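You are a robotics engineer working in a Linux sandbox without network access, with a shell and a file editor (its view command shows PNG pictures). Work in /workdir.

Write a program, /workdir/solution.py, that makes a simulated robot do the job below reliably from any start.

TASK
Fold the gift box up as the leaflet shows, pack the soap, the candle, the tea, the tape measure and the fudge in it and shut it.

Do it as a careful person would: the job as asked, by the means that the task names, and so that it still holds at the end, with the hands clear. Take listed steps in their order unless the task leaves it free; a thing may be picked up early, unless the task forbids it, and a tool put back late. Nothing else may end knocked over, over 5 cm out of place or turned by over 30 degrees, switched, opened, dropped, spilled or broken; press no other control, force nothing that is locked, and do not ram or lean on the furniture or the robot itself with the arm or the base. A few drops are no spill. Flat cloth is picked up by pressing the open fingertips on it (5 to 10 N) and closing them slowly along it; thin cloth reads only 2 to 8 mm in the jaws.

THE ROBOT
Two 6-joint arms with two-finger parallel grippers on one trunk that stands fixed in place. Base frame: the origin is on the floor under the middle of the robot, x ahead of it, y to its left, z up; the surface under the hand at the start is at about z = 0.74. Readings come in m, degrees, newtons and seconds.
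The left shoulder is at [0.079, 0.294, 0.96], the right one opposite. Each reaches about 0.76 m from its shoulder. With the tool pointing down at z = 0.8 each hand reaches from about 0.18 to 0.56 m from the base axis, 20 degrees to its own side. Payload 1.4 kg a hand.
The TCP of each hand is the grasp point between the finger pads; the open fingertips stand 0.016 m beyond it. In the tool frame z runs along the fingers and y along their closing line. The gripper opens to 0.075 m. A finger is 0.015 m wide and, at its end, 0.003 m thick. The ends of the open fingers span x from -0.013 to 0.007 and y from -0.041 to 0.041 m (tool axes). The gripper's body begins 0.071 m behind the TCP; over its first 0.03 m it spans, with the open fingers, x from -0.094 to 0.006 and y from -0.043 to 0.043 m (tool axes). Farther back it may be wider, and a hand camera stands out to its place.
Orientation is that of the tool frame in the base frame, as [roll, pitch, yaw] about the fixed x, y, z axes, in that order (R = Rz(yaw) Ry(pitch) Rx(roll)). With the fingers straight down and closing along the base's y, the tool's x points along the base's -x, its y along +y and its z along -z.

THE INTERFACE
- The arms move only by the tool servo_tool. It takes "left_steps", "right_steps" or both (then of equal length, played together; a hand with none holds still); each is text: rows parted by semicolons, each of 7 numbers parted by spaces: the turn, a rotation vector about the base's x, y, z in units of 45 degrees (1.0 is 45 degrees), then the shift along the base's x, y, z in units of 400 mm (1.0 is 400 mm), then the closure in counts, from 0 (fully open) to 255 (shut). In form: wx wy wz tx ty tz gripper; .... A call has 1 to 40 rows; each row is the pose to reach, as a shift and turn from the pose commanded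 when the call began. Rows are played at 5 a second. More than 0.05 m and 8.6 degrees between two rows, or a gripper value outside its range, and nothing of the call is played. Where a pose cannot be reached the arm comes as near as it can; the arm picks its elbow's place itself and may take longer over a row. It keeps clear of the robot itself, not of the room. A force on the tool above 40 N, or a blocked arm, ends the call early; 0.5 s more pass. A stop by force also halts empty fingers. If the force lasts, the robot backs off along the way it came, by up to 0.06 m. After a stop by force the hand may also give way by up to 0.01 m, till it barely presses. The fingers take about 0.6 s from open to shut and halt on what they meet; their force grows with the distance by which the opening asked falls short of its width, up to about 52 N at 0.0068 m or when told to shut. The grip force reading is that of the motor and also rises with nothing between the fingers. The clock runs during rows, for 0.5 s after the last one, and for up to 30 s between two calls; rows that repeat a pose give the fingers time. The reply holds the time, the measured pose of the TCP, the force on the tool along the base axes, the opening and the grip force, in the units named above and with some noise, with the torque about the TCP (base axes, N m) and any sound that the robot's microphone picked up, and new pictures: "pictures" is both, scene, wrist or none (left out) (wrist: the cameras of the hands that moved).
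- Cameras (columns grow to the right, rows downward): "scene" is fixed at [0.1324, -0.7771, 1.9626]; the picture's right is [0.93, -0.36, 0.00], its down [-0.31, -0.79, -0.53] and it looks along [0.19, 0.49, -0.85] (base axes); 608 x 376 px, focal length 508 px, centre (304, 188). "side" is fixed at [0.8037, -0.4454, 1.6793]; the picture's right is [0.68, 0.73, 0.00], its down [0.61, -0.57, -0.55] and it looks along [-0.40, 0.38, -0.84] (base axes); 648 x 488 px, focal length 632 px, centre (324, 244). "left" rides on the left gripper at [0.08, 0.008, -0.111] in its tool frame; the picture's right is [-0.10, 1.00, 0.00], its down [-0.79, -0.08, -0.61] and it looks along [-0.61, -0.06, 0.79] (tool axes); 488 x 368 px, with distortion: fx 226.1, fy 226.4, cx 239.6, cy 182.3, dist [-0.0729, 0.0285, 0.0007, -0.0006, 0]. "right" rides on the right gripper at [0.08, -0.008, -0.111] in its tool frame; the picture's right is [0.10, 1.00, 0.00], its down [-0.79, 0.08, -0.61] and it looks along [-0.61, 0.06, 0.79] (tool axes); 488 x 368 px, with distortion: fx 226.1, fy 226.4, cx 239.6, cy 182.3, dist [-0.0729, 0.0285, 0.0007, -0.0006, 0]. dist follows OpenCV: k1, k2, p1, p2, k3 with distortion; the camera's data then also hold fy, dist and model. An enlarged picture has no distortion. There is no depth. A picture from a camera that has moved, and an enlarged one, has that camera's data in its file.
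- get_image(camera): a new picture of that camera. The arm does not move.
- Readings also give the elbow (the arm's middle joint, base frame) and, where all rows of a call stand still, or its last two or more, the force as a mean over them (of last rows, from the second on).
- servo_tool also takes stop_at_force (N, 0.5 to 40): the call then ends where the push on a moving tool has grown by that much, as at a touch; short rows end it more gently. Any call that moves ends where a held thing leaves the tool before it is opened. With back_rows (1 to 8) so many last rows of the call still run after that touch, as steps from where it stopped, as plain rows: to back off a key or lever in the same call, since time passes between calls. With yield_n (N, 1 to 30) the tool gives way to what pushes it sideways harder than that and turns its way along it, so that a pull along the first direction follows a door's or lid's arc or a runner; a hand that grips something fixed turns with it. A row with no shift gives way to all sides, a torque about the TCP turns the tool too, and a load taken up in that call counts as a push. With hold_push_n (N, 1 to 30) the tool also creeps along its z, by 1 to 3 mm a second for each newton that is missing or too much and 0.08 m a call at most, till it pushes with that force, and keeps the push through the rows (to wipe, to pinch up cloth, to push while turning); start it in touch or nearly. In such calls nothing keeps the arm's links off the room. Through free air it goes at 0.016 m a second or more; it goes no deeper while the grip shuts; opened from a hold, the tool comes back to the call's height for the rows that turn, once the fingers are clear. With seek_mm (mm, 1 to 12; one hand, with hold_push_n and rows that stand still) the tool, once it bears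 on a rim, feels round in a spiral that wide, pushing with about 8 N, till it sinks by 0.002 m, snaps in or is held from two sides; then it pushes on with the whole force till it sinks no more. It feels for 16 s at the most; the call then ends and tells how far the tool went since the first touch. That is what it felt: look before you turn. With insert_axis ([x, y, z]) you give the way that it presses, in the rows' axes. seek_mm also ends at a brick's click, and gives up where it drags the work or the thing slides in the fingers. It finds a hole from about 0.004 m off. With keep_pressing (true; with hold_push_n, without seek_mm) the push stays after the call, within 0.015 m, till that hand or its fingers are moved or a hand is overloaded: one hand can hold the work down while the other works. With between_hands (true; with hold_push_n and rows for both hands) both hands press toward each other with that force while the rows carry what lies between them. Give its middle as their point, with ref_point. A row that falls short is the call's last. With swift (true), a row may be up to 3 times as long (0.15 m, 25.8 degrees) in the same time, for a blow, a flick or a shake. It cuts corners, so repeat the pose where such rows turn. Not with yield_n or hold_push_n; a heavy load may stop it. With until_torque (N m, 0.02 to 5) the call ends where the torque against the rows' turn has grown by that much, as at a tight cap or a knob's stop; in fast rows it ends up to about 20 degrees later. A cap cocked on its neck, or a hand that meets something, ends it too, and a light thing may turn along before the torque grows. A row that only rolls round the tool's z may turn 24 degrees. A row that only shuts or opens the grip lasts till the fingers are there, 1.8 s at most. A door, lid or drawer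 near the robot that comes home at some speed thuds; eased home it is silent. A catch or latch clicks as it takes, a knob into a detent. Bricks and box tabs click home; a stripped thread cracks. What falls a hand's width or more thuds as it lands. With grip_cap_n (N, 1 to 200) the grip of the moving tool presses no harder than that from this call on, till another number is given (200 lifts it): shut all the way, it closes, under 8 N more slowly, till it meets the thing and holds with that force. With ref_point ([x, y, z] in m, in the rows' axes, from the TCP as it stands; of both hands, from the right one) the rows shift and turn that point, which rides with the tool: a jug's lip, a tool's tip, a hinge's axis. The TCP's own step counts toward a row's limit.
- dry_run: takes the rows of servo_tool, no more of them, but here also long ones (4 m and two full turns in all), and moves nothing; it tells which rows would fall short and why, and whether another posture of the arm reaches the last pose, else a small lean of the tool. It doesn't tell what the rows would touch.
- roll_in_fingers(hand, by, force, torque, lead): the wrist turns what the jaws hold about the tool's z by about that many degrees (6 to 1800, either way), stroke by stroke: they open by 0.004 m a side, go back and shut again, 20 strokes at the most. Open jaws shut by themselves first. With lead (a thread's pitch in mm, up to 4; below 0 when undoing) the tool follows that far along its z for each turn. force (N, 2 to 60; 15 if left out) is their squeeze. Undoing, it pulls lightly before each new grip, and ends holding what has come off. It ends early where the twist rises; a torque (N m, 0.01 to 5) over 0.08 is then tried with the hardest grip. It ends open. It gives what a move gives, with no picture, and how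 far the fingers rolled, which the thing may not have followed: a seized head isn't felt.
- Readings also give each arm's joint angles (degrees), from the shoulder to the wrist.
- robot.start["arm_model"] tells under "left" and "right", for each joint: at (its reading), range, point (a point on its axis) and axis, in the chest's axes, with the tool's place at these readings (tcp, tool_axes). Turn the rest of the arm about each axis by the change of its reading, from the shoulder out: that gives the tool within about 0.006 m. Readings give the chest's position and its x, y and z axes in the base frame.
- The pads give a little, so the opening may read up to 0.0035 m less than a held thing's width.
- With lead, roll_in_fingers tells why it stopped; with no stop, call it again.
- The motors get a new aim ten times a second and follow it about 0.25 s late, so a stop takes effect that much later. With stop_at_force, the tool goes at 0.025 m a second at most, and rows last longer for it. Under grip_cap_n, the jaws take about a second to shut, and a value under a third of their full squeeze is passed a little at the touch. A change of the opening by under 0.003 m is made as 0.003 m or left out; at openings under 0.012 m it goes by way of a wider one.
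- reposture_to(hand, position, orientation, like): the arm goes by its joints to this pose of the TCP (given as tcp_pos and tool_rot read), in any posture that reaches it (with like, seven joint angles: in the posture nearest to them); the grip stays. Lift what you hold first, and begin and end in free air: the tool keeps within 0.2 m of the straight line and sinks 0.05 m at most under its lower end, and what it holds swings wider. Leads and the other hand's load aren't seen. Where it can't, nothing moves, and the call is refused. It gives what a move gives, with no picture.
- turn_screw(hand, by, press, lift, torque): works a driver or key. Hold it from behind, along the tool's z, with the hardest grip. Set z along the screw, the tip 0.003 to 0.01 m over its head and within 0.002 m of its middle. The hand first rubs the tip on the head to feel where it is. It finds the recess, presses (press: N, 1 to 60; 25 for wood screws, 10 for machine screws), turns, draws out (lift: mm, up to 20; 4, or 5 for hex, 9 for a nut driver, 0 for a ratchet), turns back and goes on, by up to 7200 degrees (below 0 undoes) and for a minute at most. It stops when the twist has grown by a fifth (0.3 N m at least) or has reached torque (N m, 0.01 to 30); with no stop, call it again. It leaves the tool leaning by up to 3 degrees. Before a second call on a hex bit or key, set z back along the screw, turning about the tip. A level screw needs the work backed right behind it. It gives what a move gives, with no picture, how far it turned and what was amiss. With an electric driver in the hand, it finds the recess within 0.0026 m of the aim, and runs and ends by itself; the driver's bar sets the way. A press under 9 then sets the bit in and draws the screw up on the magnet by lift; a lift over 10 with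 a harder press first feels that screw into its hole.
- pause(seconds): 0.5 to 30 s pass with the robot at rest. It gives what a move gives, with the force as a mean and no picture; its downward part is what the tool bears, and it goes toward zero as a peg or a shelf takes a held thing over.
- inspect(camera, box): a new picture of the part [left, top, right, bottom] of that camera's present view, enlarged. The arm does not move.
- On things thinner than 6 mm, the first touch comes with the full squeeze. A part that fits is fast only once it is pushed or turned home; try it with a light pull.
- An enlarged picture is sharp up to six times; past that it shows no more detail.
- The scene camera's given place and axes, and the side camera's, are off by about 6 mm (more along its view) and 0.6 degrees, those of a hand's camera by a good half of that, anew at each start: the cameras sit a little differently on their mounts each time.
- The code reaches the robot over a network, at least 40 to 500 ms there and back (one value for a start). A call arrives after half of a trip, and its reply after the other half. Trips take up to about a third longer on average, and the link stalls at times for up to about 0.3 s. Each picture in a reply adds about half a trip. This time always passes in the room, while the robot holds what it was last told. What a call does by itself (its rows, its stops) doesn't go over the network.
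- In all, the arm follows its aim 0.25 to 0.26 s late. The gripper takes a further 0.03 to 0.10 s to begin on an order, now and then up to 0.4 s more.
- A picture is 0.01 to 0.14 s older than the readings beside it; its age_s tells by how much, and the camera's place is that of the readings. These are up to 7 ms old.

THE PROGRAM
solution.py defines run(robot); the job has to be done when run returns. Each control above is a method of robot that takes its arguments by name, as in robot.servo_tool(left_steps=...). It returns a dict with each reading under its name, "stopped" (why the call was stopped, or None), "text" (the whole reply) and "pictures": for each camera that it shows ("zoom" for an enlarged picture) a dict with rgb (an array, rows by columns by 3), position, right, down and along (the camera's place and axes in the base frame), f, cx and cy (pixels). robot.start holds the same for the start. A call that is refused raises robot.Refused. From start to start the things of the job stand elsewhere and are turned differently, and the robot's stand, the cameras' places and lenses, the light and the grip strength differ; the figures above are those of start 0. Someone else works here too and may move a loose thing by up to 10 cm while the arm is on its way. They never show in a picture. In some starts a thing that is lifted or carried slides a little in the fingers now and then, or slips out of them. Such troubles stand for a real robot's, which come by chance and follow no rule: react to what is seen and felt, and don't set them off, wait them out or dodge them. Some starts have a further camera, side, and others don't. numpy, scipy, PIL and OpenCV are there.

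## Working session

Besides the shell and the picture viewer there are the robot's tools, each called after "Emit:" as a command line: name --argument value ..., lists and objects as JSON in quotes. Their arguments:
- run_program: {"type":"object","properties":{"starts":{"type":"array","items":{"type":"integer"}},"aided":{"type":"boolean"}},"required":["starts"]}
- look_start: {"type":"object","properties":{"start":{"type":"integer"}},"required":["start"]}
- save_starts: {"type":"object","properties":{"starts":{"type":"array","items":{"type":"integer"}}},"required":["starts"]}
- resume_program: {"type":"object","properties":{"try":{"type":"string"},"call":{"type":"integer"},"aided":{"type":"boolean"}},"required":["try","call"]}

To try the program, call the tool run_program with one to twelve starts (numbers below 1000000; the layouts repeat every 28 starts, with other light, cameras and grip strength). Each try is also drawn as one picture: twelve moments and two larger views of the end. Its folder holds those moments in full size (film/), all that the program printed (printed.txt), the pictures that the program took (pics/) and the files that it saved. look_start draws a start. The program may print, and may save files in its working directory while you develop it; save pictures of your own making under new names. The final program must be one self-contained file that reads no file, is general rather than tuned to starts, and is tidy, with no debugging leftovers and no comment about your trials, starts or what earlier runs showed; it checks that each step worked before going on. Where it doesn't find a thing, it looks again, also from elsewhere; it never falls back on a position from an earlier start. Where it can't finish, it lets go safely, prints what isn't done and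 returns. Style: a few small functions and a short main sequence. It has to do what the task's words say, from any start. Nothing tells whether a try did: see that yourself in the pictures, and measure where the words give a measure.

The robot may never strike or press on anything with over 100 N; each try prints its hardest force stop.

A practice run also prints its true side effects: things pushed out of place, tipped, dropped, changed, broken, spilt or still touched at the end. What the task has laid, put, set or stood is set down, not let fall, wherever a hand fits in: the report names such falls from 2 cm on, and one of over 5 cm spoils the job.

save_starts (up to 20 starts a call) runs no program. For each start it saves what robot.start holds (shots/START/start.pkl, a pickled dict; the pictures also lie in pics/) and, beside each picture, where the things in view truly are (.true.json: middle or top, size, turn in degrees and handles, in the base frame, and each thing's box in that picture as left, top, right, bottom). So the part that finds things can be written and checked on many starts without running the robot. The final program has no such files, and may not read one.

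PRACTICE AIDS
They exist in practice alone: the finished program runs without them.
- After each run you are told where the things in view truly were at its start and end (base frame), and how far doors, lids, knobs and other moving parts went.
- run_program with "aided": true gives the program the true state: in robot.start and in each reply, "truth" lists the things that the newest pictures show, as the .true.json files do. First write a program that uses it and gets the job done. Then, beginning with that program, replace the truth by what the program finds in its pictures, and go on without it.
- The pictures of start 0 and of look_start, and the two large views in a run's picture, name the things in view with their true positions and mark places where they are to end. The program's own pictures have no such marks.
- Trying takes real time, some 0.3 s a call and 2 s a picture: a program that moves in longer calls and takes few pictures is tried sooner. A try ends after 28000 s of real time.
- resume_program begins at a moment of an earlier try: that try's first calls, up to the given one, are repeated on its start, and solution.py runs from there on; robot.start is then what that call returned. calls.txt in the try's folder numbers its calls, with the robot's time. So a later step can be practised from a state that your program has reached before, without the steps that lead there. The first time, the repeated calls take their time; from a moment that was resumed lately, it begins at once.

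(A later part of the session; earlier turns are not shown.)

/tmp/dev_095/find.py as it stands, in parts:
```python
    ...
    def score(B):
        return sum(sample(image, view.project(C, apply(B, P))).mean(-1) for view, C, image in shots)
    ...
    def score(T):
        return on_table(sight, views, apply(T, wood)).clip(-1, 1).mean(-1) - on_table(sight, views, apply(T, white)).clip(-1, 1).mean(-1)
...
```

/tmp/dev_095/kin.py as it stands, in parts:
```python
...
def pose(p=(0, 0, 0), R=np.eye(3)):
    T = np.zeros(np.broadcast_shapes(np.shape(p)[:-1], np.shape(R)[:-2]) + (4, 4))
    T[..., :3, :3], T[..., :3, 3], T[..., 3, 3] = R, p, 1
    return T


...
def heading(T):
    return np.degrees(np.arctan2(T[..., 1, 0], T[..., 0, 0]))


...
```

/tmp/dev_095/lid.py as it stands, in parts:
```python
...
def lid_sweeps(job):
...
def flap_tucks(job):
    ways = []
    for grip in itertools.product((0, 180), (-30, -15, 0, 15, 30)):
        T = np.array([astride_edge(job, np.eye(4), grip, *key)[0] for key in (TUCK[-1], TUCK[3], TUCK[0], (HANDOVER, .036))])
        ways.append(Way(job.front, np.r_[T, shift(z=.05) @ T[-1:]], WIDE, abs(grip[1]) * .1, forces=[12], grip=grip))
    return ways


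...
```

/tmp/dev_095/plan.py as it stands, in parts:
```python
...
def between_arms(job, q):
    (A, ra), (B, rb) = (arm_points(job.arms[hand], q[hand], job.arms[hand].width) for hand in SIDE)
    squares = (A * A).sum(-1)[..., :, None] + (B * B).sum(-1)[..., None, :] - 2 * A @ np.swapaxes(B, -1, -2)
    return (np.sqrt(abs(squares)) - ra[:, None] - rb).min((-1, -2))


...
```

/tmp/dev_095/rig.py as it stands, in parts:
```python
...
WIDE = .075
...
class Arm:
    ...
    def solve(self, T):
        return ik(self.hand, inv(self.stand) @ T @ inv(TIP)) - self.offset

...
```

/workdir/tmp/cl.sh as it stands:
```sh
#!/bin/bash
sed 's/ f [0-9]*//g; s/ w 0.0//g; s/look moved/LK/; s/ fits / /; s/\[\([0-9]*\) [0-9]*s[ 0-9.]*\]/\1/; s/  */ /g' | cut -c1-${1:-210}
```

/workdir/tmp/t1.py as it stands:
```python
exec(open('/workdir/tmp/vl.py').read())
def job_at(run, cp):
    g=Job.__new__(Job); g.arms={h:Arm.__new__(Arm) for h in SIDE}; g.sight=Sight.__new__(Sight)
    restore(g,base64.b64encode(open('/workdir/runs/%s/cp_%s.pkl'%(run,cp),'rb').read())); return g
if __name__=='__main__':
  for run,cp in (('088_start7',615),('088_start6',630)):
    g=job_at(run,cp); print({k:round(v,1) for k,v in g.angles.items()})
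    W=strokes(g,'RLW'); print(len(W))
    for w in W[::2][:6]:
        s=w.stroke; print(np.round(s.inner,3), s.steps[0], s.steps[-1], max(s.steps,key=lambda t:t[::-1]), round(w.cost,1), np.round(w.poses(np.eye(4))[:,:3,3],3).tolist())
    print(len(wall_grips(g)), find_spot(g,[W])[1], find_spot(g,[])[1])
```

View /workdir/runs/095_start94/sheet.png

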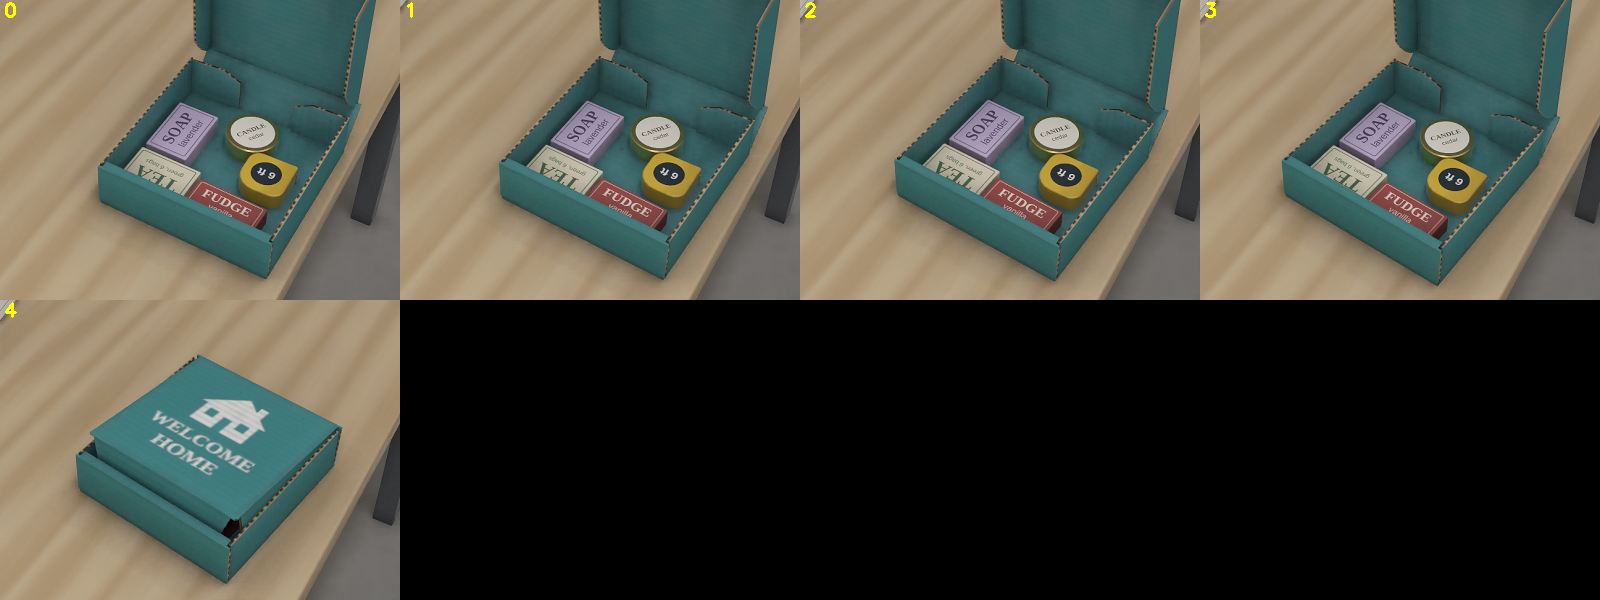

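```bash
cd /workdir && for s in 90 92; do echo == $s; sed -n '/CHECKPOINT pack/,$p' runs/095_start$s/out.txt | tmp/cl.sh 150 | grep -v '^spot\|^lead\|^drag\|unsure\|holds wall\|key [0-8]\|^{}\|BEFORE\|led ' | head -40; done; for s in 84 85 87 88 97 72; do echo == $s;  sed -n '/CHECKPOINT pack/,$p' runs/095_start$s/out.txt | tmp/cl.sh 130 | grep -A4 ' up ' | grep -v '^{}\|^--\|unsure'; done; sed -n '/def likeliest/,/^    def [a-z]*(/p' dev/sight.py
```

```text
== 90
CHECKPOINT pack 681
687 LK 1,4,-1 318/3 err -0,1,-0.4
lift [0, -30] 63
695 lifted LID=11.8 | l 2,-88,25 d 2,-0,-2 F 1,0,10 w 9.0
701 LK 1,-0,-1 290/11 err -1,-2,-0.3 LID=-0.9(+0.9)
sweep (180, 15) False tuck (0, -15) BW 14 LID 0
708 swept LID=22.0 | l 2,-87,24 d 2,1,-3 F -0,0,10 w 9.0
712 swept BW=90.5 LID=61.1 | r 2,22,94 d 2,-5,2 F 1,0,3
 NOTE 714 left hand out of reach, approached as far as the arm can: row 7 (row 7: the arm would meet the other arm; short by 0.011 m and 2.0 degrees)
trying again: a move fell short
 NOTE 715 left hand out of reach, approached as far as the arm can: row 6 (row 6: the arm would meet the other arm; short by 0.009 m and 1.0 degrees)
 NOTE 716 left hand out of reach, approached as far as the arm can: row 5 (row 5: the arm would meet the other arm; short by 0.018 m and 1.0 degrees)
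 lid 13519,12482,9534,10555,9982,21463,21245
722 LK 2,3,-0 336/6 err 0,-0,-0.6
sweep (180, 0) True tuck (0, -15) BW 53 LID 27
732 swept LID=63.1 | l -13,-82,43 d -13,19,43 F 2,-9,31 | r 2,82,62 d 2,1,-3 F 2,5,2
736 swept LID=64.4 | r 2,78,61 d 2,-3,-3 F 3,2,3
738 taken over FW=89.4 LID=69.5 RFE=89.6 | r 1,77,60 d 1,-5,-4 F 2,2,2
749 key 9 | l -12,-28,56 d -12,22,1 F 1,0,24 w 74.2 | r -11,90,42 d -11,-8,4 F 0,-0,0
750 up BW=85.6 LF=47.7 LID=76.3 | r -11,90,42 d -11,-8,4 F -0,0,1
 lid 26330,27451,25596,20424,25417,11268,12740
757 LK -8,-64,2 331/6 err -0,-1,-0.7
sweep (180, 0) True tuck (0, -15) BW 57 LID 49
766 swept BW=88.2 LBE=89.5 LF=52.1 LID=68.2 | l -12,-89,43 d -12,12,43 F 2,-11,34 | r 1,74,62 d 1,-8,-3 F 3,2,4
770 swept BW=89.2 LID=69.1 LLW=90.7 RLW=90.7 | r 1,73,62 d 1,-9,-3 F 2,2,2
772 taken over FW=89.4 LID=69.9 | r 1,72,62 d 1,-10,-3 F 2,1,1
783 key 9 | l -15,-28,54 d -15,22,-1 F 3,2,22 w 75.0 | r -9,89,42 d -9,-9,4 F 1,-0,1
784 up BW=85.1 LBE=89.3 LF=42.9 LID=73.5 | r -8,89,42 d -8,-9,4 F 1,0,1
 lid 27492,28678,26201,20981,25954,12825,12740
793 LK -10,-83,3 162/39 UNSURE err -1,-1,-0.7
CHECKPOINT shut 795
== 92
CHECKPOINT pack 699
705 LK 4,2,-1 358/3 err -1,-1,-0.5 RBE=92.0(+4.7)
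lift [0, -15] 63
713 lifted LF=59.3 LID=11.4 | l 2,-87,24 d 2,1,-3 F -0,0,12 w 9.0
719 LK 1,2,-0 285/5 err 1,0,-0.2 LID=-0.9(+0.9)
sweep (180, 15) False tuck (0, -15) BW 15 LID -0
726 swept LF=65.2 LID=20.9 | l 4,-87,24 d 4,1,-3 F -0,1,10 w 9.0
730 swept BW=90.5 LID=60.3 | r 1,24,94 d 1,-3,1 F -0,0,2
732 taken over LID=62.7 WT=88.0 | r 2,26,89 d 2,-1,-3 F -0,-0,1
 NOTE 733 right hand out of reach, approached as far as the arm can: row 1 (row 1: the arm would meet the other arm; short by 0.043 m and 4.0 degrees)
trying again: a move fell short
 lid 10474,13216,12104,8221,11273,20165,24549
740 LK 1,2,-0 250/3 err -0,-1,-0.8 LID=42.9(+3.5) LF=54.3(+3.0)
{'RLW': 90.4, 'LID': 42.9, 'LF': 54.3}
sweep (180, 0) True tuck (0, -15) BW 49 LID 46
 NOTE 749 stopped in row 8 (right hand): LIMIT at 40 N [0.0, -0.3, 0.0] [-1.4, 0.1, 0.8]
trying again: stopped in row 8 (right hand): the force on the tool passed 
 lid 9938,12041,10886,10543,10088,22535,26407
759 LK 1,17,-1 180/31 err 1,-1,-0.6 LF=54.3(+5.2) LID=41.4(-39.4)!
{'LF': 54.3, 'RLW': 90.4, 'LID': 41.4}
sweep (180, 15) False tuck (0, -15) BW 9 LID 2
768 swept LID=57.4 | l 3,-86,25 d 3,2,-2 F -0,0,10 w 9.0
772 swept BW=67.9 LBE=95.6 LID=58.3 LLW=90.1 RBE=96.0 RLW=89.6 | r -13,15,122 d -13,-11,29 F 2,5,13
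 NOTE 774 left hand out of reach, approached as far as the arm can: row 6 (row 6: the arm would meet the other arm; short by 0.009 m and 2.0 degrees)
trying again: a move fell short
 lid 17264,21306,20054,15344,19131,22982,27596
782 LK -10,-44,-0 215/6 err 0,-1,-0.8
sweep (180, 0) True tuck (0, -15) BW 43 LID 45
791 swept BW=90.6 LF=42.9 LID=63.4 | l 6,-83,52 d 6,18,52 F 1,-7,29 | r -0,81,62 d -0,-2,-3 F 2,3,2
795 swept LF=48.1 LID=64.9 LLW=88.2 | r -1,79,62 d -1,-3,-3 F 3,3,3
797 taken over | r -0,78,62 d -0,-4,-3 F 2,3,3
808 key 9 | l -3,-30,78 d -3,20,24 F 2,-7,22 w 75.2 | r -2,100,36 d -2,2,-2 F 2,3,1
809 up LF=59.8 LID=67.8 | r -2,101,36 d -2,3,-2 F 2,2,0
 lid 12239,15112,13750,9548,13107,20570,24632
815 LK -6,3,0 243/3 err -0,-1,-0.5
sweep (180, 0) True tuck (0, -15) BW 50 LID 45
824 swept BW=90.5 LBE=90.0 LF=56.9 LID=64.8 RBE=90.0 | l -4,-86,50 d -4,15,50 F 2,-9,28 | r -1,77,63 d -1,-5,-2 F 2,2,2
828 swept LID=68.0 | r -1,76,62 d -1,-6,-3 F 2,3,3
830 taken over | r -1,76,62 d -1,-6,-3 F 2,2,2
841 key 9 | l -3,-30,79 d -3,19,24 F 2,-7,23 w 75.2 | r -2,101,36 d -2,3,-2 F 2,3,0
== 84
737 up LF=91.2 LID=84.3 | r -5,100,36 d -5,2,-2 F 3,1,0
 lid 24488,12340,9642,9524,11687,12392,8630
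743 LK -5,-3,-1 138/10 err -1,-7,-0.3
sweep (180, 0) True tuck (0, -30) BW 85 LID 85
771 up | r -9,91,39 d -9,-7,1 F 2,-0,1
 lid 29591,17420,16299,15732,17669,13799,13512
777 LK -1,-45,1 117/13 err -3,-2,0.1
CHECKPOINT shut 779
== 85
766 up LF=91.2 LID=83.9 | r -4,101,37 d -4,3,-1 F 1,0,1
 lid 21787,12690,7478,7922,9010,7970,5258
== 87
867 up LF=91.2 LID=82.9 | r -3,100,36 d -3,2,-2 F 2,0,1
 lid 18618,8461,4285,5709,5668,5425,2064
876 LK -4,-1,-0 153/27 err -1,-3,0.6
904 up LF=91.1 | r -4,99,34 d -4,1,-4 F 3,1,1
 lid 18781,8663,4573,6125,5875,5970,2248
913 LK -4,-1,-0 156/23 err -1,-3,0.2
940 up | r -7,91,39 d -7,-7,1 F 2,-0,1
 lid 23608,13525,9777,12121,10829,8328,7027
946 LK 1,-42,1 177/19 err -1,-1,-0.2
CHECKPOINT shut 948
== 88
1002 up LF=91.1 LID=84.4 | r -5,101,37 d -5,3,-1 F 2,1,0
 lid 17991,21581,20421,16003,19778,6382,3429
1008 LK -1,4,-1 180/15 err 1,-1,-0.5
CHECKPOINT shut 1011
== 97
939 up | l 3,98,39 d 3,-0,1 F -2,-0,1
 lid 19517,9587,4760,6814,6745,7097,3100
946 LK -4,1,0 131/16 err -8,-0,0.5 BOXWRONG
== 72
721 up LF=91.0 LID=81.5 | r 4,101,31 d 4,3,-7 F 1,0,-0
 lid 18168,19798,18088,13189,17764,4719,3578
730 LK -3,5,-1 163/8 err 0,1,-0.8
758 up LF=70.7 LID=69.8 LLW=92.2 | r 0,99,31 d 0,1,-7 F -0,0,0
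 lid 17831,17962,15620,9520,16007,18585,18157
764 LK -5,3,-1 322/3 err 0,1,-0.4
sweep (180, 0) True tuck (0, -30) BW 55 LID 46
791 up LF=91.2 LID=82.5 | r 1,97,33 d 1,-1,-5 F 0,-1,1
 lid 18494,20262,18629,13649,18279,4878,3589
800 LK -4,1,-1 193/6 err 1,1,-0.2
827 up LF=91.2 LID=82.9 | r 0,99,30 d 0,1,-8 F 0,-0,0
 lid 18257,19995,18386,13483,18012,4777,3635
    def likeliest(self, view, box, states):
        """Of these sets of angles, the one that a picture belies least."""
        X = []
        for angles in states:
            self.expect(box, angles, .01)
            X.append(self.x.copy())
        view.x = self.x
        counts = self.mismatch(view, np.array(X), ['LF']); log('  lid', I_(counts))
        return states[counts.argmin()]

    def follow(self, views, turned):
```

```bash
cd /workdir && cat dev/plan.py; cat tmp/vl.py; sed -n '/^def note/,/^def [a-z_]*(/p;/^def keep_view/,/^def [a-z_]*(/p;/^def true_angles/,/^def [a-z_]*(/p' dev/dbg.py
```

```text
# ---------------------------------------------------------------- what is in the way

BODY = np.array([[[-.2, 0, .79], [.179, .435, .885]], [[-.2, .235, .8], [.122, .365, 1.06]], [[-.2, 0, .8], [.125, .06, 2]]])
SAFE = .085
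TUCKED = np.radians([0, -10, 10, -20, 0, 0])


def hand_blocks(width):
    """The hand behind its fingertips, as blocks in their frame: slices of the wedge-shaped fingers, the body, the motor and the camera."""
    d, half = np.linspace(.021, .086, 6), max(.043, width / 2 + .033)
    wedge = np.stack([vec(-.003 - .9 * d, -width / 2 - .002 - .36 * d, -d), vec(.006, width / 2 + .002 + .36 * d, .013 - d)], 1)
    return np.r_[wedge, [[(-.095, -half, -.116), (.006, half, -.086)], [(-.076, -.031, -.215), (-.014, .031, -.116)], [(.06, -.024, -.155), (.108, .024, -.115)]]]


def hand_points(width):
    return np.array([corner for block in hand_blocks(width)[[1, 3, 6, 7, 8]] for corner in itertools.product(*block.T)])


def outside(P, block):
    return norm(np.maximum(np.maximum(block[0] - P, P - block[1]), 0))


def arm_points(arm, q, width, as_read=False):
    """Balls that stand for the fingertips, the hand and the arm up to its elbow: centres and radii."""
    F = frames(arm.hand, q) if as_read else [arm.stand @ T for T in frames(arm.hand, q + arm.offset)]
    hand = apply(F[5] @ FLANGE @ TIP, np.vstack([[(0, width / 2, -.01), (0, -width / 2, -.01)], hand_points(width)]))
    links = [apply(F[4], [(0, 0, 0), (.05, 0, 0), (0, 0, .074)]), apply(F[2], [(.18, 0, .06), (.1, 0, .06), (0, 0, 0)])]
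    return np.concatenate([hand] + links, -2), np.r_[np.zeros(hand.shape[-2]), .04, .038, .05, .045, .045, .05]


def off_leaflet(job, P):
    u, v, z = np.moveaxis(apply(inv(job.leaflet), P), -1, 0)
    return np.maximum(abs(u) - .22, .3 * z - v)


def off_things(job, P):
    """How far points lie from the things on the table, where they are low enough to meet them."""
    gap = np.ones(P.shape[:-1])
    for name, T in job.things.items():
        gap = np.minimum(gap, norm(P[..., :2] - T[:2, 3]) - THINGS[name].radius)
    return np.where(P[..., 2] < .026, gap, 1)


def off_body(arm, q):
    """How far the arm keeps from the robot's board, shoulders and pole."""
    P, r = arm_points(arm, q, WIDE, True)
    P[..., 1] = abs(P[..., 1])
    return np.min([(outside(P, block) - r).min(-1) for block in BODY], 0)


def room(job, hand, q, width):
    """How far the arm keeps from the robot and the leaflet; below 0 too where it meets the table or a thing."""
    P, r = arm_points(job.arms[hand], q, width)
    gap = (off_leaflet(job, P) - .015 - r).min(-1)
    near = (P[..., 0] - r).min(-1) < BODY[0, 1, 0] + .06
    gap[near] = np.minimum(gap[near], off_body(job.arms[hand], q[near]))
    gap[gap <= 0] = -1
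    return np.where(((P[..., 2] - r)[..., 2:].min(-1) < .002) | (off_things(job, P[..., 2:-6, :]).min(-1) < 0), -1, gap)


def between_arms(job, q):
    (A, ra), (B, rb) = (arm_points(job.arms[hand], q[hand], job.arms[hand].width) for hand in SIDE)
    squares = (A * A).sum(-1)[..., :, None] + (B * B).sum(-1)[..., None, :] - 2 * A @ np.swapaxes(B, -1, -2)
    return (np.sqrt(abs(squares)) - ra[:, None] - rb).min((-1, -2))


def ease(job, hand, T, width=.03, force=0):
    """How freely the arm takes these poses and presses down there: the degrees left to its joints, or 2 mm of room for each."""
    q = job.arms[hand].solve(T)
    score = leeway(q)
    able = score > 0
    score[able] = np.minimum(score[able], room(job, hand, q[able], width) / .002 + 4)
    if force:
        give, strain = giving(hand, q[able], down(force))
        score[able] = np.min([score[able], leeway(q[able] + give) + 2, 60 * (1.1 - strain), off_body(job.arms[hand], q[able] + give) / .001], 0)
    return score


def clear_of_box(T, width, points):
    P = apply(inv(T), points)
    return min(outside(P, block).min() for block in hand_blocks(width))


def travel(job, hand, T, width=None, height=SAFE):
    """Go by the joints to a pose in free air, high over the table on the way and tucked in if need be."""
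    arm = job.arms[hand]
    job.anchor(hand)
    start, end = arm.solve(arm.goal), arm.solve(T)
    width, height = arm.width if width is None else width, max(height, rim(job.angles)[:, 2].max() + .012)
    routes = []
    for via in ([], [np.r_[(start[0] + end[0]) / 2, TUCKED[1:]]], [np.r_[start[0], TUCKED[1:]], np.r_[end[0], TUCKED[1:]]]):
        stops = [start] + via + [end]
        Q = np.vstack([start] + [np.linspace(a, b, 2 + int(abs(b - a).max() / .1))[1:] for a, b in zip(stops, stops[1:])])
        for _ in range(12):
            P, r = arm_points(arm, Q, WIDE)
            Q[(P[..., 2] - r).min(-1) < height, 1] -= .025
        other = job.arms[OTHER[hand]]
        over_table = np.minimum(job.ends[1] - P[..., 1] - r, P[..., 1] - r - job.ends[0]).min(-1) + .04
        gap = np.min([room(job, hand, Q, WIDE), between_arms(job, {hand: Q, other.hand: other.q}) - .02, over_table], 0)
        routes.append((min(gap.min(), gap[0], gap[-1], .03) - min(gap[0], gap[-1], .03) - .002 * len(via), Q))
    Q = max(routes, key=lambda route: route[0])[1]
    arm.trim = FREE
    job.play(hand, [(P, width, FREE) for P in arm.place(Q)] + [(T, width, FREE)])


def out_of_sight(arm, eye):
    """The swing to its side at which the tucked arm hides the least of the table from a camera."""
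    swings = SIDE[arm.hand] * np.radians(np.arange(60, 121, 15))
    P, r = arm_points(arm, vec(swings, *TUCKED[1:]), WIDE)
    rays = vec(*np.meshgrid(np.linspace(.25, .6, 8), np.linspace(-.3, .3, 13)), 0).reshape(-1, 1, 1, 3) - eye
    hidden = (norm(np.cross(rays, P - eye)) / norm(rays) < r + .02).any(-1).mean(0)
    return swings[np.argmin(hidden + .1 * abs(swings))]


def rest_pose(job, hand):
    return job.arms[hand].place(np.r_[job.aside[hand], TUCKED[1:]])


def resting(job, hand):
    return apart(rest_pose(job, hand), job.arms[hand].goal)[0] < .025


def rest(job, hand):
    if job.arms[hand].push.any():
        back_off(job, hand)
    if not resting(job, hand):
        travel(job, hand, rest_pose(job, hand))


def back_off(job, hand, width=None, by=0.):
    """Let off any push, open the jaws so far, draw them back and lift them over the box."""
    arm = job.arms[hand]
    width = arm.width if width is None else np.clip(job.opening(hand) + .015, width, WIDE)
    easing = [(arm.goal, arm.width, arm.push * part) for part in (.6, .3, 0)] + [(arm.goal, width, FREE)]
    out = arm.goal @ shift(z=-by)
    above = shift(z=max(0, .07 - out[2, 3] + width / 2 * abs(out[2, 1]))) @ out
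    job.play(hand, easing + job.line(hand, out, above, step=.015, width=width), grip_cap_n=200)


def lift_hands(job):
    """After trouble: let go, and draw the hands away from whatever they touch."""
    for hand, arm in job.arms.items():
        for _ in range(2 * (not resting(job, hand))):
            with contextlib.suppress(Trouble):
                back_off(job, hand, WIDE * (not job.packing), .05 * (arm.goal[2, 3] > .065))
                break


@contextlib.contextmanager
def attempt(job, hand, turned=(), slid=.008):
    """Try a move on the box. If the robot is stopped in it, lift the hands clear. Then see what it did, and count it if it did nothing."""
    before, done = dict(job.angles), not turned
    try:
        yield
    except Trouble as trouble:
        log('trying again:', str(trouble)[:60])
        done = False
        lift_hands(job)
    look_at_box(job, hand, {name: before[name] for name in turned}, slid)
    job.mishaps = 0 if done or any(job.angles[name] > before[name] + 2 for name in turned) else job.mishaps + 1


def bearing(hand, p):
    d = p - SHOULDER[hand]
    return np.degrees(np.arctan2(d[..., 1], d[..., 0]))


def upright(hand, p, least=0., most=35, steady=False):
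    """Fingers down on points p, leaning back toward the shoulder as far as the reach asks for; if steady, alike along a track."""
    lean = np.clip((norm((p - SHOULDER[hand])[..., :2]) - .43 + .5 * p[..., 2]) * 250, least, most)
    return pose(p) @ spin('z', bearing(hand, p)) @ spin('y', -(lean.max(0) if steady else lean)) @ DOWN


# ---------------------------------------------------------------- where to have the box for a step


class Way:
    """One way to do a step: a hand, its key poses for any box poses, the box's points that need the table under them,
    and the ways in which the other hand might hold the box meanwhile."""

    def __init__(self, hand, poses, width=.03, cost=0., rests=(BALANCE,), forces=(), holds=(), **how):
        self.hand, self.width, self.cost, self.rests, self.forces, self.holds = hand, width, cost, rests, forces, holds
        self.poses = poses if callable(poses) else lambda B: B[..., None, :, :] @ poses
        self.__dict__.update(how)

    def score(self, job, B):
        able = np.flatnonzero(apply(B, self.rests)[..., 0].min(-1) > job.edge + .025)
        T = self.poses(B[able])
        for k in range(T.shape[1]):
            reached = leeway(job.arms[self.hand].solve(T[:, k])) > 0
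            able, T = able[reached], T[reached]
        score = np.full(len(B), -99.)
        if len(able):
            keys = itertools.zip_longest(np.moveaxis(T, 1, 0), np.broadcast_to(self.width, T.shape[1]), self.forces)
            eases = [ease(job, self.hand, *key) for key in keys]
            score[able] = np.where(np.min(eases, 0) > 0, np.min(eases, 0).clip(max=20) - self.cost, -99)
        able = score > -99
        if self.holds and able.any():
            score[able] = np.minimum(score[able], np.max([self.beside(job, hold, B[able]) for hold in self.holds], 0))
        return score

    def beside(self, job, hold, B):
        """How well a hold of the other hand goes with this way."""
        score = hold.score(job, B)
        able = score > -99
        gap = between_arms(job, {way.hand: job.arms[way.hand].solve(way.poses(B[able])[:, :n]) for way, n in ((self, None), (hold, 1))}).min(-1)
        score[able] = np.where(gap > .012, np.minimum(score[able], (gap - .012) / .002), -99)
        return score


def imagined(job, **angles):
    """The job as it will be when these creases are folded."""
    job = copy.copy(job)
    job.angles = {**job.angles, **angles}
    return job


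def best(job, ways):
    if not ways:
        raise Trouble('no way to do the next step')
    scores = [way.score(job, job.box[None])[0] for way in ways]
    return ways[np.argmax(scores + RANDOM.uniform(0, 2 * job.mishaps, len(ways)) * np.greater(scores, 2))], max(scores)


def on_the_way(A, B, n=8, part=1):
    """Box poses from A to each of B, turning about the box's balance point."""
    t = np.linspace(0, part, n + 1)
    a, b = apply(A, BALANCE), apply(B, BALANCE)[..., None, :]
    p = a + t[:, None] * (b - a)
    return planar(p[..., 0], p[..., 1], heading(A) + t * wrap(heading(B) - heading(A))[..., None]) @ shift(y=-BALANCE[1])


def lies_well(job, B):
    P = apply(B, rim(job.angles, .06))
    return ((apply(B, BALANCE)[..., 0] > job.edge + .045) & (off_leaflet(job, P).min(-1) > .03)
            & (off_things(job, P * (1, 1, 0)).min(-1) > .015) & (P[..., 0].min(-1) > .08) & (P[..., 1].min(-1) > job.ends[0]) & (P[..., 1].max(-1) < job.ends[1]))


def secure(job, B):
    """How safely the box rests on the table, as a score."""
    return (apply(B, BALANCE)[..., 0] - job.edge - .04) / .005


def in_both_hands_reach(job, B):
    base, lid = apply(B, (0, 0, 0)), apply(B, (0, .227, 0))
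    return (norm((base - SHOULDER[job.front])[..., :2]) < .61) & (norm((lid - SHOULDER[OTHER[job.front]])[..., :2]) < .63) & (lid[..., 0] > job.edge + .01)


def find_spot(job, steps):
    """The box pose near the present one that suits all these steps best, as do the poses round it, and how well."""
    x, y, turn = np.meshgrid(job.edge + np.arange(.048, .33, .018), np.arange(-.3, .31, .025), job.square + np.arange(-80, 81, 8))
    B = planar(x.ravel(), y.ravel(), turn.ravel()) @ shift(y=-BALANCE[1])
    grips = wall_grips(job)
    score = np.where(True if grips else in_both_hands_reach(job, B), np.full(len(B), 12.), -99)
    score[score > 0] -= 99 * ~lies_well(job, B[score > 0])
    for ways in steps + [grips] * bool(grips):
        top = np.full(len(B), -99.)
        for way in sorted(ways, key=lambda way: way.cost):
            left = (score > 0) & (top < np.minimum(score, 20 - way.cost))
            top[left] = np.maximum(top[left], way.score(job, B[left]))
        score = np.minimum(score, top)
    around = minimum_filter(score.clip(-3).reshape(x.shape), footprint=generate_binary_structure(3, 1)).ravel()
    score = np.where(score > 0, np.minimum((score + around) / 2, secure(job, B)), -99)
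    far = norm(apply(B, BALANCE) - apply(job.box, BALANCE)) + abs(wrap(heading(B) - heading(job.box))) * .003
    top = np.argsort(20 * far - score)[:200]
    k = top[np.argmax((score - 20 * far)[top] - 50 * ~lies_well(job, on_the_way(job.box, B[top])[:, 3:]).all(-1))]
    return B[k], score[k]
import sys, pickle, time, glob
_src = ''.join(open('/workdir/' + p).read() for p in open('/workdir/parts.txt').read().split() if p != 'tmp/e.py').replace("open('out.txt', 'w')", "sys.stdout")
exec(compile(_src, 'solution', 'exec'))
def load(run):
    out=[]
    with open(glob.glob('/workdir/runs/%s*/views.pkl'%run)[0],'rb') as f:
        while True:
            try: d=pickle.load(f)
            except EOFError: return out
            out.append(d)
def mkview(d): return View(d['camera'],dict(d['shot'],rgb=cv2.imdecode(d['png'],1)),d['gains'],d['q'])
def mksight(d):
    S=Sight.__new__(Sight); S.x,S.P,S.mounts=d['x'].copy(),d['P'].copy(),d['mounts']; return S
def draw(sight, view, x=None, k=2, size=(780,588)):
    x=view.x if x is None else x
    im=cv2.resize(np.clip(255*(view.rgb*(1.2,1,.73)/220).clip(0,1)**.8,0,255).astype(np.uint8),None,fx=k,fy=k,interpolation=cv2.INTER_CUBIC)
    m,_=sight.in_view(view,x); uv=sight.edges(view,x,m)[0]
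    fits,bad=getattr(view,'fits',()),getattr(view,'belied',())
    for i,p in zip(m,uv): cv2.circle(im,tuple(int(round(v)) for v in ((p+.5)*k-.5)*8),12,(0,255,0) if i in fits else (255,0,0) if i in bad else (255,255,0),-1,cv2.LINE_AA,3)
    return cv2.resize(im,size,interpolation=cv2.INTER_AREA)
def sheet(ims,n=2,name='m'):
    ims=ims+[0*ims[0]]*(-len(ims)%n); cv2.imwrite('/workdir/tmp/%s.png'%name,np.vstack([np.hstack(ims[i:i+n]) for i in range(0,len(ims),n)])[...,::-1])
def true_angles(r):
    return {short(t['name'][9:]): round(t['now'], 1) for t in r.get('truth', []) if 'now' in t}
def cal8(g):
    x = np.array([0.01322, 0.00102, -0.00486, 0.0014, -0.02191, 0.00088, -0.01167, 0.00363, 0.00643, 0.0281, 0.00969, -0.00982, -0.00143, -0.00138, -0.01006, -0.0001, 0.00406, 0.00419, -0.01617, 0.00846, 0.00167, 0.05641, 0.02362, 0.02681, -0.0016, -0.00121, 0.00245, -0.00284, 0.00526, 0.0042])
    for h, k in (('left', 6), ('right', 18)):
        a = g.arms[h]
        a.stand = pose((0, 0, .22)) @ twist(x[:6]) @ pose((0, 0, -.96)); a.offset = x[k:k + 6]; a.goal = a.tip()
I_ = lambda v: ','.join('%.0f' % x for x in v)
_A = {}
def changed(g):
def note(g, tag=''):
    B = g.box
    log('[%d %.0fs]' % (_N[0], g.now['time_s']), tag, changed(g),
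        *['| %s %s d %s F %s w %.1f f %.0f' % (h[0], I_((inv(B) @ a.tip())[:3, 3] * 1000), I_(B[:3, :3].T @ (a.tip() - a.goal)[:3, 3] * 1000), I_(B[:3, :3].T @ g.now[h + '_wrist_force']),
          g.now[h + '_grip_width'] * 1000, g.now[h + '_grasp_force']) for h, a in g.arms.items() if a.goal[2, 3] < .1])
_SH = []
def closeup(g, h, w=60, c=(240, 160)):
def keep_view(job, view, shot):
    r = job.robot.last; _V.append(r.get('truth', []))
    d = dict(n=_N[0], camera=view.camera, shot={k: v for k, v in shot.items() if k != 'rgb'}, png=cv2.imencode('.png', shot['rgb'])[1], gains=job.gains[view.camera], q=view.q, truth=r.get('truth'),
             x=job.sight.x.copy(), P=job.sight.P.copy(), angles=dict(job.angles), box=getattr(job, 'box', None), mounts=job.sight.mounts,
             read={h: joints(h, job.now) for h in SIDE}, rawq={h: a.q for h, a in job.arms.items()}, way={h: a.way for h, a in job.arms.items()}, time=job.now['time_s'], tag=_TAG[0], things=dict(job.things), D=getattr(job, 'D', None))
    with open('views.pkl', 'ab') as f: pickle.dump(d, f)
_TAG = [None]
FALLBACK = False
_look_at_box, _look_for, _survey = look_at_box, look_for, survey
def survey(job):
```

```bash
cd /workdir && cat > tmp/g1.py <<'EOF'
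__name__='x'; exec(open('/workdir/tmp/t1.py').read())
for run,cp in (('095_start90',701),('095_start92',719),('095_start94',896),('095_start77',720),('095_start97',None),('095_start88',None),('095_start72',None),('095_start84',None)):
    import re
    if cp is None: cp=int(re.findall(r'BEFORE SWEEP (\d+)',open('/workdir/runs/%s/out.txt'%run).read())[0])
    g=job_at(run,cp); print(run, g.front, np.round(g.box[:2,3],3), round(heading(g.box)), re.findall(r'sweep \(.*',open('/workdir/runs/%s/out.txt'%run).read())[0])
    S=[w for w in lid_sweeps(g) if w.score(g,g.box[None])[0]>0]; K=[w for w in flap_tucks(g) if w.score(g,g.box[None])[0]>0]
    for s in S:
        out=[]
        for k in K:
            a=g.arms[s.hand]; b=g.arms[k.hand]; a.width=0; b.width=WIDE
            T=s.poses(g.box)[4]; T2=pose(g.box[:3,:3]@(0,.01,.02))@T
            gs=[between_arms(g,{s.hand:a.solve(P),k.hand:b.solve(k.poses(g.box)[3:5])}).min() for P in (T,T2)]
            out.append('%s:%.0f %.0f/%.0f'%(k.grip,k.score(g,g.box[None])[0],gs[0]*1000,gs[1]*1000))
        print('  ',s.grip,'%.0f'%s.score(g,g.box[None])[0],' '.join(out))
EOF
python3 tmp/g1.py
```

```text
095_start90 left [0.411 0.008] 178 sweep (180, 15) False tuck (0, -15) BW 14 LID 0
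   (180, 0) 18 (0, -30):17 33/41 (0, -15):18 26/33
   (180, 15) 19 (0, -30):17 23/34 (0, -15):18 14/20
   (180, 30) 16 (0, -30):17 11/18 (0, -15):18 29/24
095_start92 left [ 0.372 -0.017] 179 sweep (180, 15) False tuck (0, -15) BW 15 LID -0
   (180, 0) 17 (0, -30):8 33/41 (0, -15):17 26/33
   (180, 15) 19 (0, -30):8 23/34 (0, -15):17 14/20
095_start94 left [0.462 0.04 ] 179 sweep (180, 15) False tuck (0, -30) BW 14 LID -0
   (180, 0) 9 (0, -30):17 33/41 (0, -15):13 26/33
   (180, 15) 19 (0, -30):17 23/34 (0, -15):13 14/20
   (180, 30) 18 (0, -30):17 11/18 (0, -15):13 29/24
095_start77 left [0.39  0.013] -173 sweep (180, 15) False tuck (0, -15) BW 14 LID -0
   (180, 0) 4 (0, -30):7 33/41 (0, -15):18 26/33 (0, 0):1 15/21
   (180, 15) 19 (0, -30):7 23/34 (0, -15):18 14/20 (0, 0):1 28/28
   (180, 30) 18 (0, -30):7 11/18 (0, -15):18 29/24 (0, 0):1 34/37
095_start97 right [0.427 0.022] 3 sweep (0, -15) False tuck (180, 30) BW 15 LID -1
   (0, -30) 18 (180, 15):11 29/24 (180, 30):17 11/18
   (0, -15) 19 (180, 15):11 14/20 (180, 30):17 23/34
   (0, 0) 11 (180, 15):11 26/33 (180, 30):17 33/41
095_start88 left [0.413 0.011] 178 sweep (180, 15) False tuck (0, -30) BW 15 LID 0
   (180, 0) 15 (0, -30):17 33/41 (0, -15):14 26/33
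   (180, 15) 19 (0, -30):17 23/34 (0, -15):14 14/20
   (180, 30) 14 (0, -30):17 11/18 (0, -15):14 29/24
095_start72 left [ 0.417 -0.021] -174 sweep (180, 15) False tuck (0, -30) BW 16 LID -0
   (180, 15) 19 (0, -30):17 23/34 (0, -15):8 14/20
   (180, 30) 18 (0, -30):17 11/18 (0, -15):8 29/24
095_start84 left [0.459 0.01 ] 178 sweep (180, 15) False tuck (0, -30) BW 14 LID -0
   (180, 0) 8 (0, -30):17 33/41 (0, -15):11 26/33
   (180, 15) 19 (0, -30):17 23/34 (0, -15):11 14/20
   (180, 30) 18 (0, -30):17 11/18 (0, -15):11 29/24
```

```bash
cd /workdir && sed -n '/^def arrange/,$p' dev/slide.py; sed -n '/CHECKPOINT ears/,$p' runs/095_start93/out.txt | tmp/cl.sh 150 | grep -v 'unsure\|^spot\|^lead\|^drag' | cut -c1-140 | head -75
```

```text
def arrange(job, steps, later=list):
    """Have the box where these steps can be done, if possible the later ones too, and return the way for each."""
    spot = None
    for _ in range(10):
        ways, scores = zip(*(best(job, ways) for ways in steps()))
        here = min(*scores, secure(job, job.box))
        if here > (4 + 3 * min(job.mishaps, 2) if spot is None else 2):
            return ways
        if spot is None:
            spot, score = find_spot(job, steps() + later())
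            if score < 4:
                spot, score = max((spot, score + 3), find_spot(job, steps()), key=lambda found: found[1])
            log('spot %s %.0f score %.1f (here %.1f)' % (spot[:2, 3].round(3), heading(spot), score, here))
            if score < here + 2 and here > 0:
                return ways
            if score < 0:
                break
        slide_box(job, spot)
    raise Trouble('found no place for the box that suits the next step')
CHECKPOINT ears 400
 skid 6,1
409 pressed IW inside 12 to 42 lean 30 WT=0.9 | l 3,-164,4 d 3,2,2 F 0,1,27 w 74.9
410 closed | l 2,-164,5 d 2,2,2 F 0,1,29 w 64.5
 NOTE 411 stopped in row 16 (left hand): the held thing left the tool; the commanded pose is now the measured one [-0.3, 0.1, 1.8] [0.5, 0.3
411 top IW=7.7 WT=-0.8 | l 3,-163,18 d 0,0,0 F 0,-0,2 w 48.9
415 LK 1,3,-0 376/0 err 2,-2,-0.2 IW=4.3(-0.1)
415 pin at [(0, 0.025, 0)]: [11.435 0.055] IW=7.7 WT=0.9 | l 5,-139,87 d -2,5,-2 F -1,-1,-0 w 75.0
424 let go FW=40.2 IW=10.4 | r 1,18,8 d 1,-7,5 F 2,2,23
426 rolled FW=92.5 IW=29.2 LFE=115.0 RFE=103.7 WT=45.4 | l -3,-86,54 d -3,8,-3 F -0,0,7 w 65.9 | r 1,18,8 d 1,-7,5 F 1,2,22
427 rolling FW=90.8 IW=34.6 LFE=97.0 RS=83.9 WT=57.0 | l -4,-85,45 d -4,10,-6 F -1,3,7 w 66.2 | r 1,18,8 d 1,-7,5 F 1,2,22
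428 rolling FW=86.4 IW=55.1 LFE=89.2 RFE=89.6 RS=87.0 WT=70.0 | l -4,-90,32 d -4,1,-13 F 2,2,4 w 58.4 | r 1,18,8 d 1,-7,5 F 1,2,22
429 rolling FW=87.5 IW=72.6 | l -4,-90,28 d -4,-6,-12 F 0,1,4 w 44.9 | r 2,18,8 d 2,-7,5 F 2,2,22
430 rolling IW=79.0 RS=87.7 WT=72.7 | l -2,-86,23 d -2,-6,-12 F 2,1,3 w 34.2 | r 2,18,8 d 2,-7,5 F 2,2,22
431 rolling IW=78.0 WT=72.0 | l -0,-81,19 d -0,-0,-9 F 1,-1,2 w 31.2 | r 2,18,8 d 2,-7,5 F 1,2,22
432 rolling IW=83.2 | l -0,-81,18 d -0,-1,-4 F 2,-3,3 w 26.3 | r 2,18,8 d 2,-7,5 F 1,2,22
433 rolling FW=88.6 LFE=90.1 | l 1,-80,6 d 1,-3,-1 F 1,-6,16 w 29.3 | r 1,17,8 d 1,-8,5 F 1,2,21
434 rolling FW=90.1 IW=111.8 WT=68.2 | l 1,-89,5 d 1,-2,-1 F -3,-1,1 w 8.7 | r 1,18,8 d 1,-7,5 F 2,3,23
435 rolling IW=108.9 WT=66.1 | l -0,-89,10 d -0,-2,-13 F 0,-3,-5 w 13.4 | r 1,18,8 d 1,-7,5 F 2,2,23
436 rolling IW=113.8 | l 2,-90,8 d 2,-2,-13 F -3,-1,-3 w 9.0 | r 1,18,8 d 1,-7,5 F 1,3,24
437 rolling FW=88.4 IW=97.6 RS=86.8 WT=56.2 | l 1,-81,6 d 1,-4,-1 F 0,-7,17 w 31.5 | r 1,18,8 d 1,-7,5 F 1,1,23
438 rolling FW=90.3 IW=116.8 RS=88.0 WT=62.9 | l 1,-89,5 d 1,-1,-1 F -3,-0,-1 w 8.5 | r 1,18,8 d 1,-7,5 F 2,1,22
439 rolling IW=113.3 WT=61.2 | l -0,-89,11 d -0,-2,-13 F -0,-4,-6 w 13.3 | r 1,18,8 d 1,-7,5 F 1,3,23
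440 rolling IW=116.7 WT=62.9 | l 2,-89,9 d 2,-1,-12 F -3,-0,-4 w 9.0 | r 1,18,8 d 1,-7,5 F 2,3,24
441 rolling FW=88.3 IW=96.3 RS=86.5 WT=54.4 | l -0,-79,6 d -0,-1,-1 F 1,-6,16 w 31.2 | r 1,18,8 d 1,-7,5 F 1,1,22
442 rolling FW=90.4 IW=118.9 RS=87.9 WT=60.6 | l 0,-88,5 d 0,-1,-2 F -4,-1,-1 w 8.5 | r 1,18,8 d 1,-7,5 F 1,2,23
443 rolling IW=116.3 WT=59.9 | l -0,-89,12 d -0,-3,-11 F -1,-3,-6 w 11.8 | r 1,18,8 d 1,-7,5 F 2,3,23
444 rolling WT=63.0 | l 1,-89,11 d 1,-1,-10 F -2,-0,0 w 9.0 | r 1,18,8 d 1,-7,5 F 1,1,23
451 LK -1,-2,0 401/14 err 3,-2,-0.2 IW=55.0(-1.5) FW=51.4(-1.2) RS=82.6(+2.6) LBE=90.9(-3.6)
451 pin at [(0, 0.025, 0)]: [12. 0.055] 
456 rolled FW=60.2 IW=69.9 LFE=88.4 RFE=88.0 WT=40.1 | l -0,-82,56 d -0,-1,1 F 1,-1,-2 w 75.0 | r 3,17,8 d 3,-8,5 F 0,2,22
457 rolling FW=83.4 IW=67.2 RFE=88.9 WT=38.5 | l -0,-66,60 d -0,3,3 F 3,-3,1 w 75.0 | r 3,17,8 d 3,-8,5 F 2,1,22
458 rolling FW=89.7 LFE=91.1 RFE=92.7 | l 1,-65,54 d 1,10,6 F 0,-2,2 w 64.3 | r 3,17,8 d 3,-8,5 F 1,1,24
459 rolling FW=81.3 IW=85.4 LFE=89.6 RFE=88.1 RS=83.5 WT=27.4 | l -1,-74,40 d -1,6,-1 F 1,0,8 w 48.4 | r 3,17,8 d 3,-8,5 F 0,2,22
460 rolling FW=83.5 IW=97.5 LFE=88.8 RS=86.0 | l -1,-76,31 d -1,4,-4 F 0,3,6 w 43.8 | r 3,16,8 d 3,-9,5 F 1,2,22
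 NOTE 461 stopped in row 5 (left hand): the held thing left the tool; the commanded pose is now the measured one [-0.7, -0.1, -0.1] [-0.5, -
461 rolling FW=87.5 IW=105.5 RFE=89.4 RS=89.1 WT=46.6 | l -0,-80,14 d 0,0,0 F 1,0,-0 w 29.7 | r 4,19,4 d 0,0,0 F 1,3,5
462 rolling LFE=89.5 WT=50.1 | l 0,-81,14 d 0,-0,-8 F 2,-3,2 w 27.0 | r 3,16,8 d 3,-9,5 F 0,-3,12
463 rolling FW=88.5 IW=98.4 RS=86.4 WT=52.5 | l 1,-78,6 d 1,-1,-0 F 1,-5,15 w 30.9 | r 2,16,8 d 2,-9,5 F 0,-3,11
464 rolling FW=90.5 IW=119.7 RS=87.9 WT=59.7 | l 1,-88,5 d 1,0,-2 F -2,2,-2 w 8.4 | r 2,17,8 d 2,-8,5 F 0,-1,13
465 rolling IW=115.9 | l -1,-87,14 d -1,-0,-10 F -1,-2,-4 w 12.0 | r 3,18,8 d 3,-7,5 F 1,-1,14
466 rolling IW=116.9 WT=62.7 | l 1,-86,12 d 1,2,-10 F -4,-0,-1 w 9.0 | r 2,19,8 d 2,-6,5 F 1,-2,15
467 rolling FW=88.4 IW=96.9 RS=86.5 WT=54.1 | l 0,-76,6 d 0,2,-1 F 2,-6,16 w 31.1 | r 2,19,8 d 2,-6,5 F 0,-2,12
468 rolling FW=90.4 IW=119.0 RS=87.9 WT=60.5 | l 1,-86,5 d 1,2,-2 F -5,1,-0 w 8.5 | r 2,19,8 d 2,-6,5 F 0,-2,14
469 rolling IW=115.4 WT=58.4 | l 0,-85,16 d 0,2,-8 F 1,-3,-5 w 13.0 | r 2,19,8 d 2,-6,5 F 0,-1,14
470 rolling IW=117.2 WT=62.5 | l 3,-85,14 d 3,2,-8 F -3,-0,0 w 9.0 | r 2,20,8 d 2,-5,5 F 1,-2,15
471 rolling FW=88.0 IW=96.9 WT=54.2 | l 1,-75,6 d 1,3,-1 F 3,-7,15 w 30.9 | r 2,20,8 d 2,-5,5 F 1,-2,12
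472 rolling FW=90.5 IW=119.4 WT=60.1 | l 2,-85,5 d 2,3,-2 F -5,2,0 w 8.5 | r 2,21,8 d 2,-4,5 F 0,0,15
473 rolling IW=115.3 WT=59.2 | l 1,-84,13 d 1,2,-10 F -1,-2,-5 w 13.2 | r 1,21,8 d 1,-4,5 F 1,-1,15
474 rolling IW=117.7 WT=61.8 | l 3,-85,11 d 3,3,-11 F -4,0,-1 w 9.0 | r 1,21,8 d 1,-4,5 F 1,-1,16
483 LK -3,2,-0 395/10 err 2,-2,0.5 IW=55.5(-1.4) FW=51.4(-1.5) RS=82.6(+2.5) LBE=90.8(-3.4)
483 pin at [(0, 0.025, 0)]: [12. 0.055] 
488 rolled FW=63.0 IW=69.5 LFE=88.3 RFE=88.0 WT=39.6 | l 0,-81,55 d 0,0,0 F -0,-2,-2 w 74.8 | r 2,17,7 d 2,-8,4 F 0,2,22
489 rolling FW=82.3 IW=67.5 RFE=89.0 WT=38.1 | l 1,-68,58 d 1,1,2 F 0,-3,0 w 74.8 | r 2,18,8 d 2,-7,5 F 0,2,23
490 rolling FW=90.6 LFE=91.8 RFE=93.9 | l 2,-66,53 d 2,8,6 F 1,-2,2 w 63.6 | r 2,18,8 d 2,-7,5 F 2,4,23
491 rolling FW=84.0 IW=89.0 LFE=89.6 RFE=88.6 RS=84.5 WT=30.9 | l -1,-76,33 d -1,4,-8 F 2,2,4 w 46.8 | r 1,17,8 d 1,-8,5 F 1,1,22
 NOTE 492 stopped in row 5 (left hand): the held thing left the tool; the commanded pose is now the measured one [0.7, -0.4, 0.7] [0.4, -1.9
492 rolling FW=88.2 IW=105.2 RFE=89.4 RS=87.9 WT=48.3 | l 1,-86,11 d 0,0,0 F -1,0,1 w 36.8 | r 3,19,5 d 0,0,0 F -0,2,6
493 rolling IW=102.5 WT=51.2 | l 3,-85,17 d 3,-4,-11 F 2,-0,2 w 31.1 | r 1,16,9 d 1,-9,6 F 2,-3,15
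494 rolling WT=53.1 | l 2,-82,14 d 2,-2,-8 F 2,-2,2 w 27.4 | r 1,17,8 d 1,-8,5 F 1,-2,15
495 rolling IW=97.9 RS=86.5 | l 2,-81,6 d 2,-3,-1 F 1,-6,15 w 30.8 | r 0,17,9 d 0,-8,6 F 2,-1,14
496 rolling FW=90.5 IW=119.5 RS=87.9 WT=60.1 | l 2,-89,5 d 2,-2,-1 F -4,1,-0 w 8.3 | r 1,17,8 d 1,-8,5 F 1,-1,16
497 rolling IW=117.0 WT=59.4 | l 0,-90,13 d 0,-3,-11 F -1,-3,-5 w 11.8 | r 1,18,8 d 1,-7,5 F 1,-1,17
498 rolling WT=62.4 | l 1,-89,11 d 1,-1,-10 F -2,-1,0 w 9.0 | r 0,18,8 d 0,-7,5 F 2,-1,18
 NOTE 499 stopped in row 4 (left hand): LIMIT at 40 N [0.6, 0.2, 2.2] [-0.2, -2.4, 5.4]
trying again: stopped in row 4 (left hand): the force on the tool passed i
508 LK -7,10,-1 388/14 err 3,-1,-0.2 IW=54.5(-1.2) FW=50.6(-0.6) LFE=88.1(+3.8) RS=82.5(+2.3) LBE=90.6(-3.5)
511 led IW=69.5 RFE=87.6 RS=84.2 | l 98,43,31 d 0,3,1 F -0,2,-0 w 2.1
514 LK 3,2,-0 384/1 err 2,-1,-0.2 IW=54.4(-1.7)
514 pin at [(0, 0.025, 0)]: [10.174 0.053] IW=69.5 RS=82.6 WT=39.3 | l 84,53,74 d -2,5,3 F 1,0,-0 w 30.1
520 rolled FW=67.2 IW=68.8 | l -2,-80,55 d -2,0,-0 F 0,-2,-3 w 75.0 | r -0,19,8 d -0,-6,5 F 1,3,23
521 rolling FW=87.0 IW=67.5 LFE=89.2 RFE=89.1 WT=38.0 | l -2,-66,59 d -2,1,2 F 3,-4,-1 w 75.0 | r -0,19,8 d -0,-6,5 F 1,3,21
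522 rolling FW=90.7 LFE=93.9 RFE=94.0 | l -1,-69,53 d -1,5,4 F 1,-2,0 w 58.5 | r -0,19,8 d -0,-6,5 F 0,2,22
523 rolling FW=88.1 IW=94.5 LFE=89.4 RFE=89.3 RS=84.6 WT=42.3 | l 2,-81,29 d 2,0,-13 F 1,2,2 w 36.0 | r -0,18,8 d -0,-7,5 F 1,4,22
524 rolling IW=99.5 RS=85.4 WT=45.4 | l 3,-85,25 d 3,-5,-9 F 1,2,3 w 36.1 | r -0,18,8 d -0,-7,5 F 0,2,22
```

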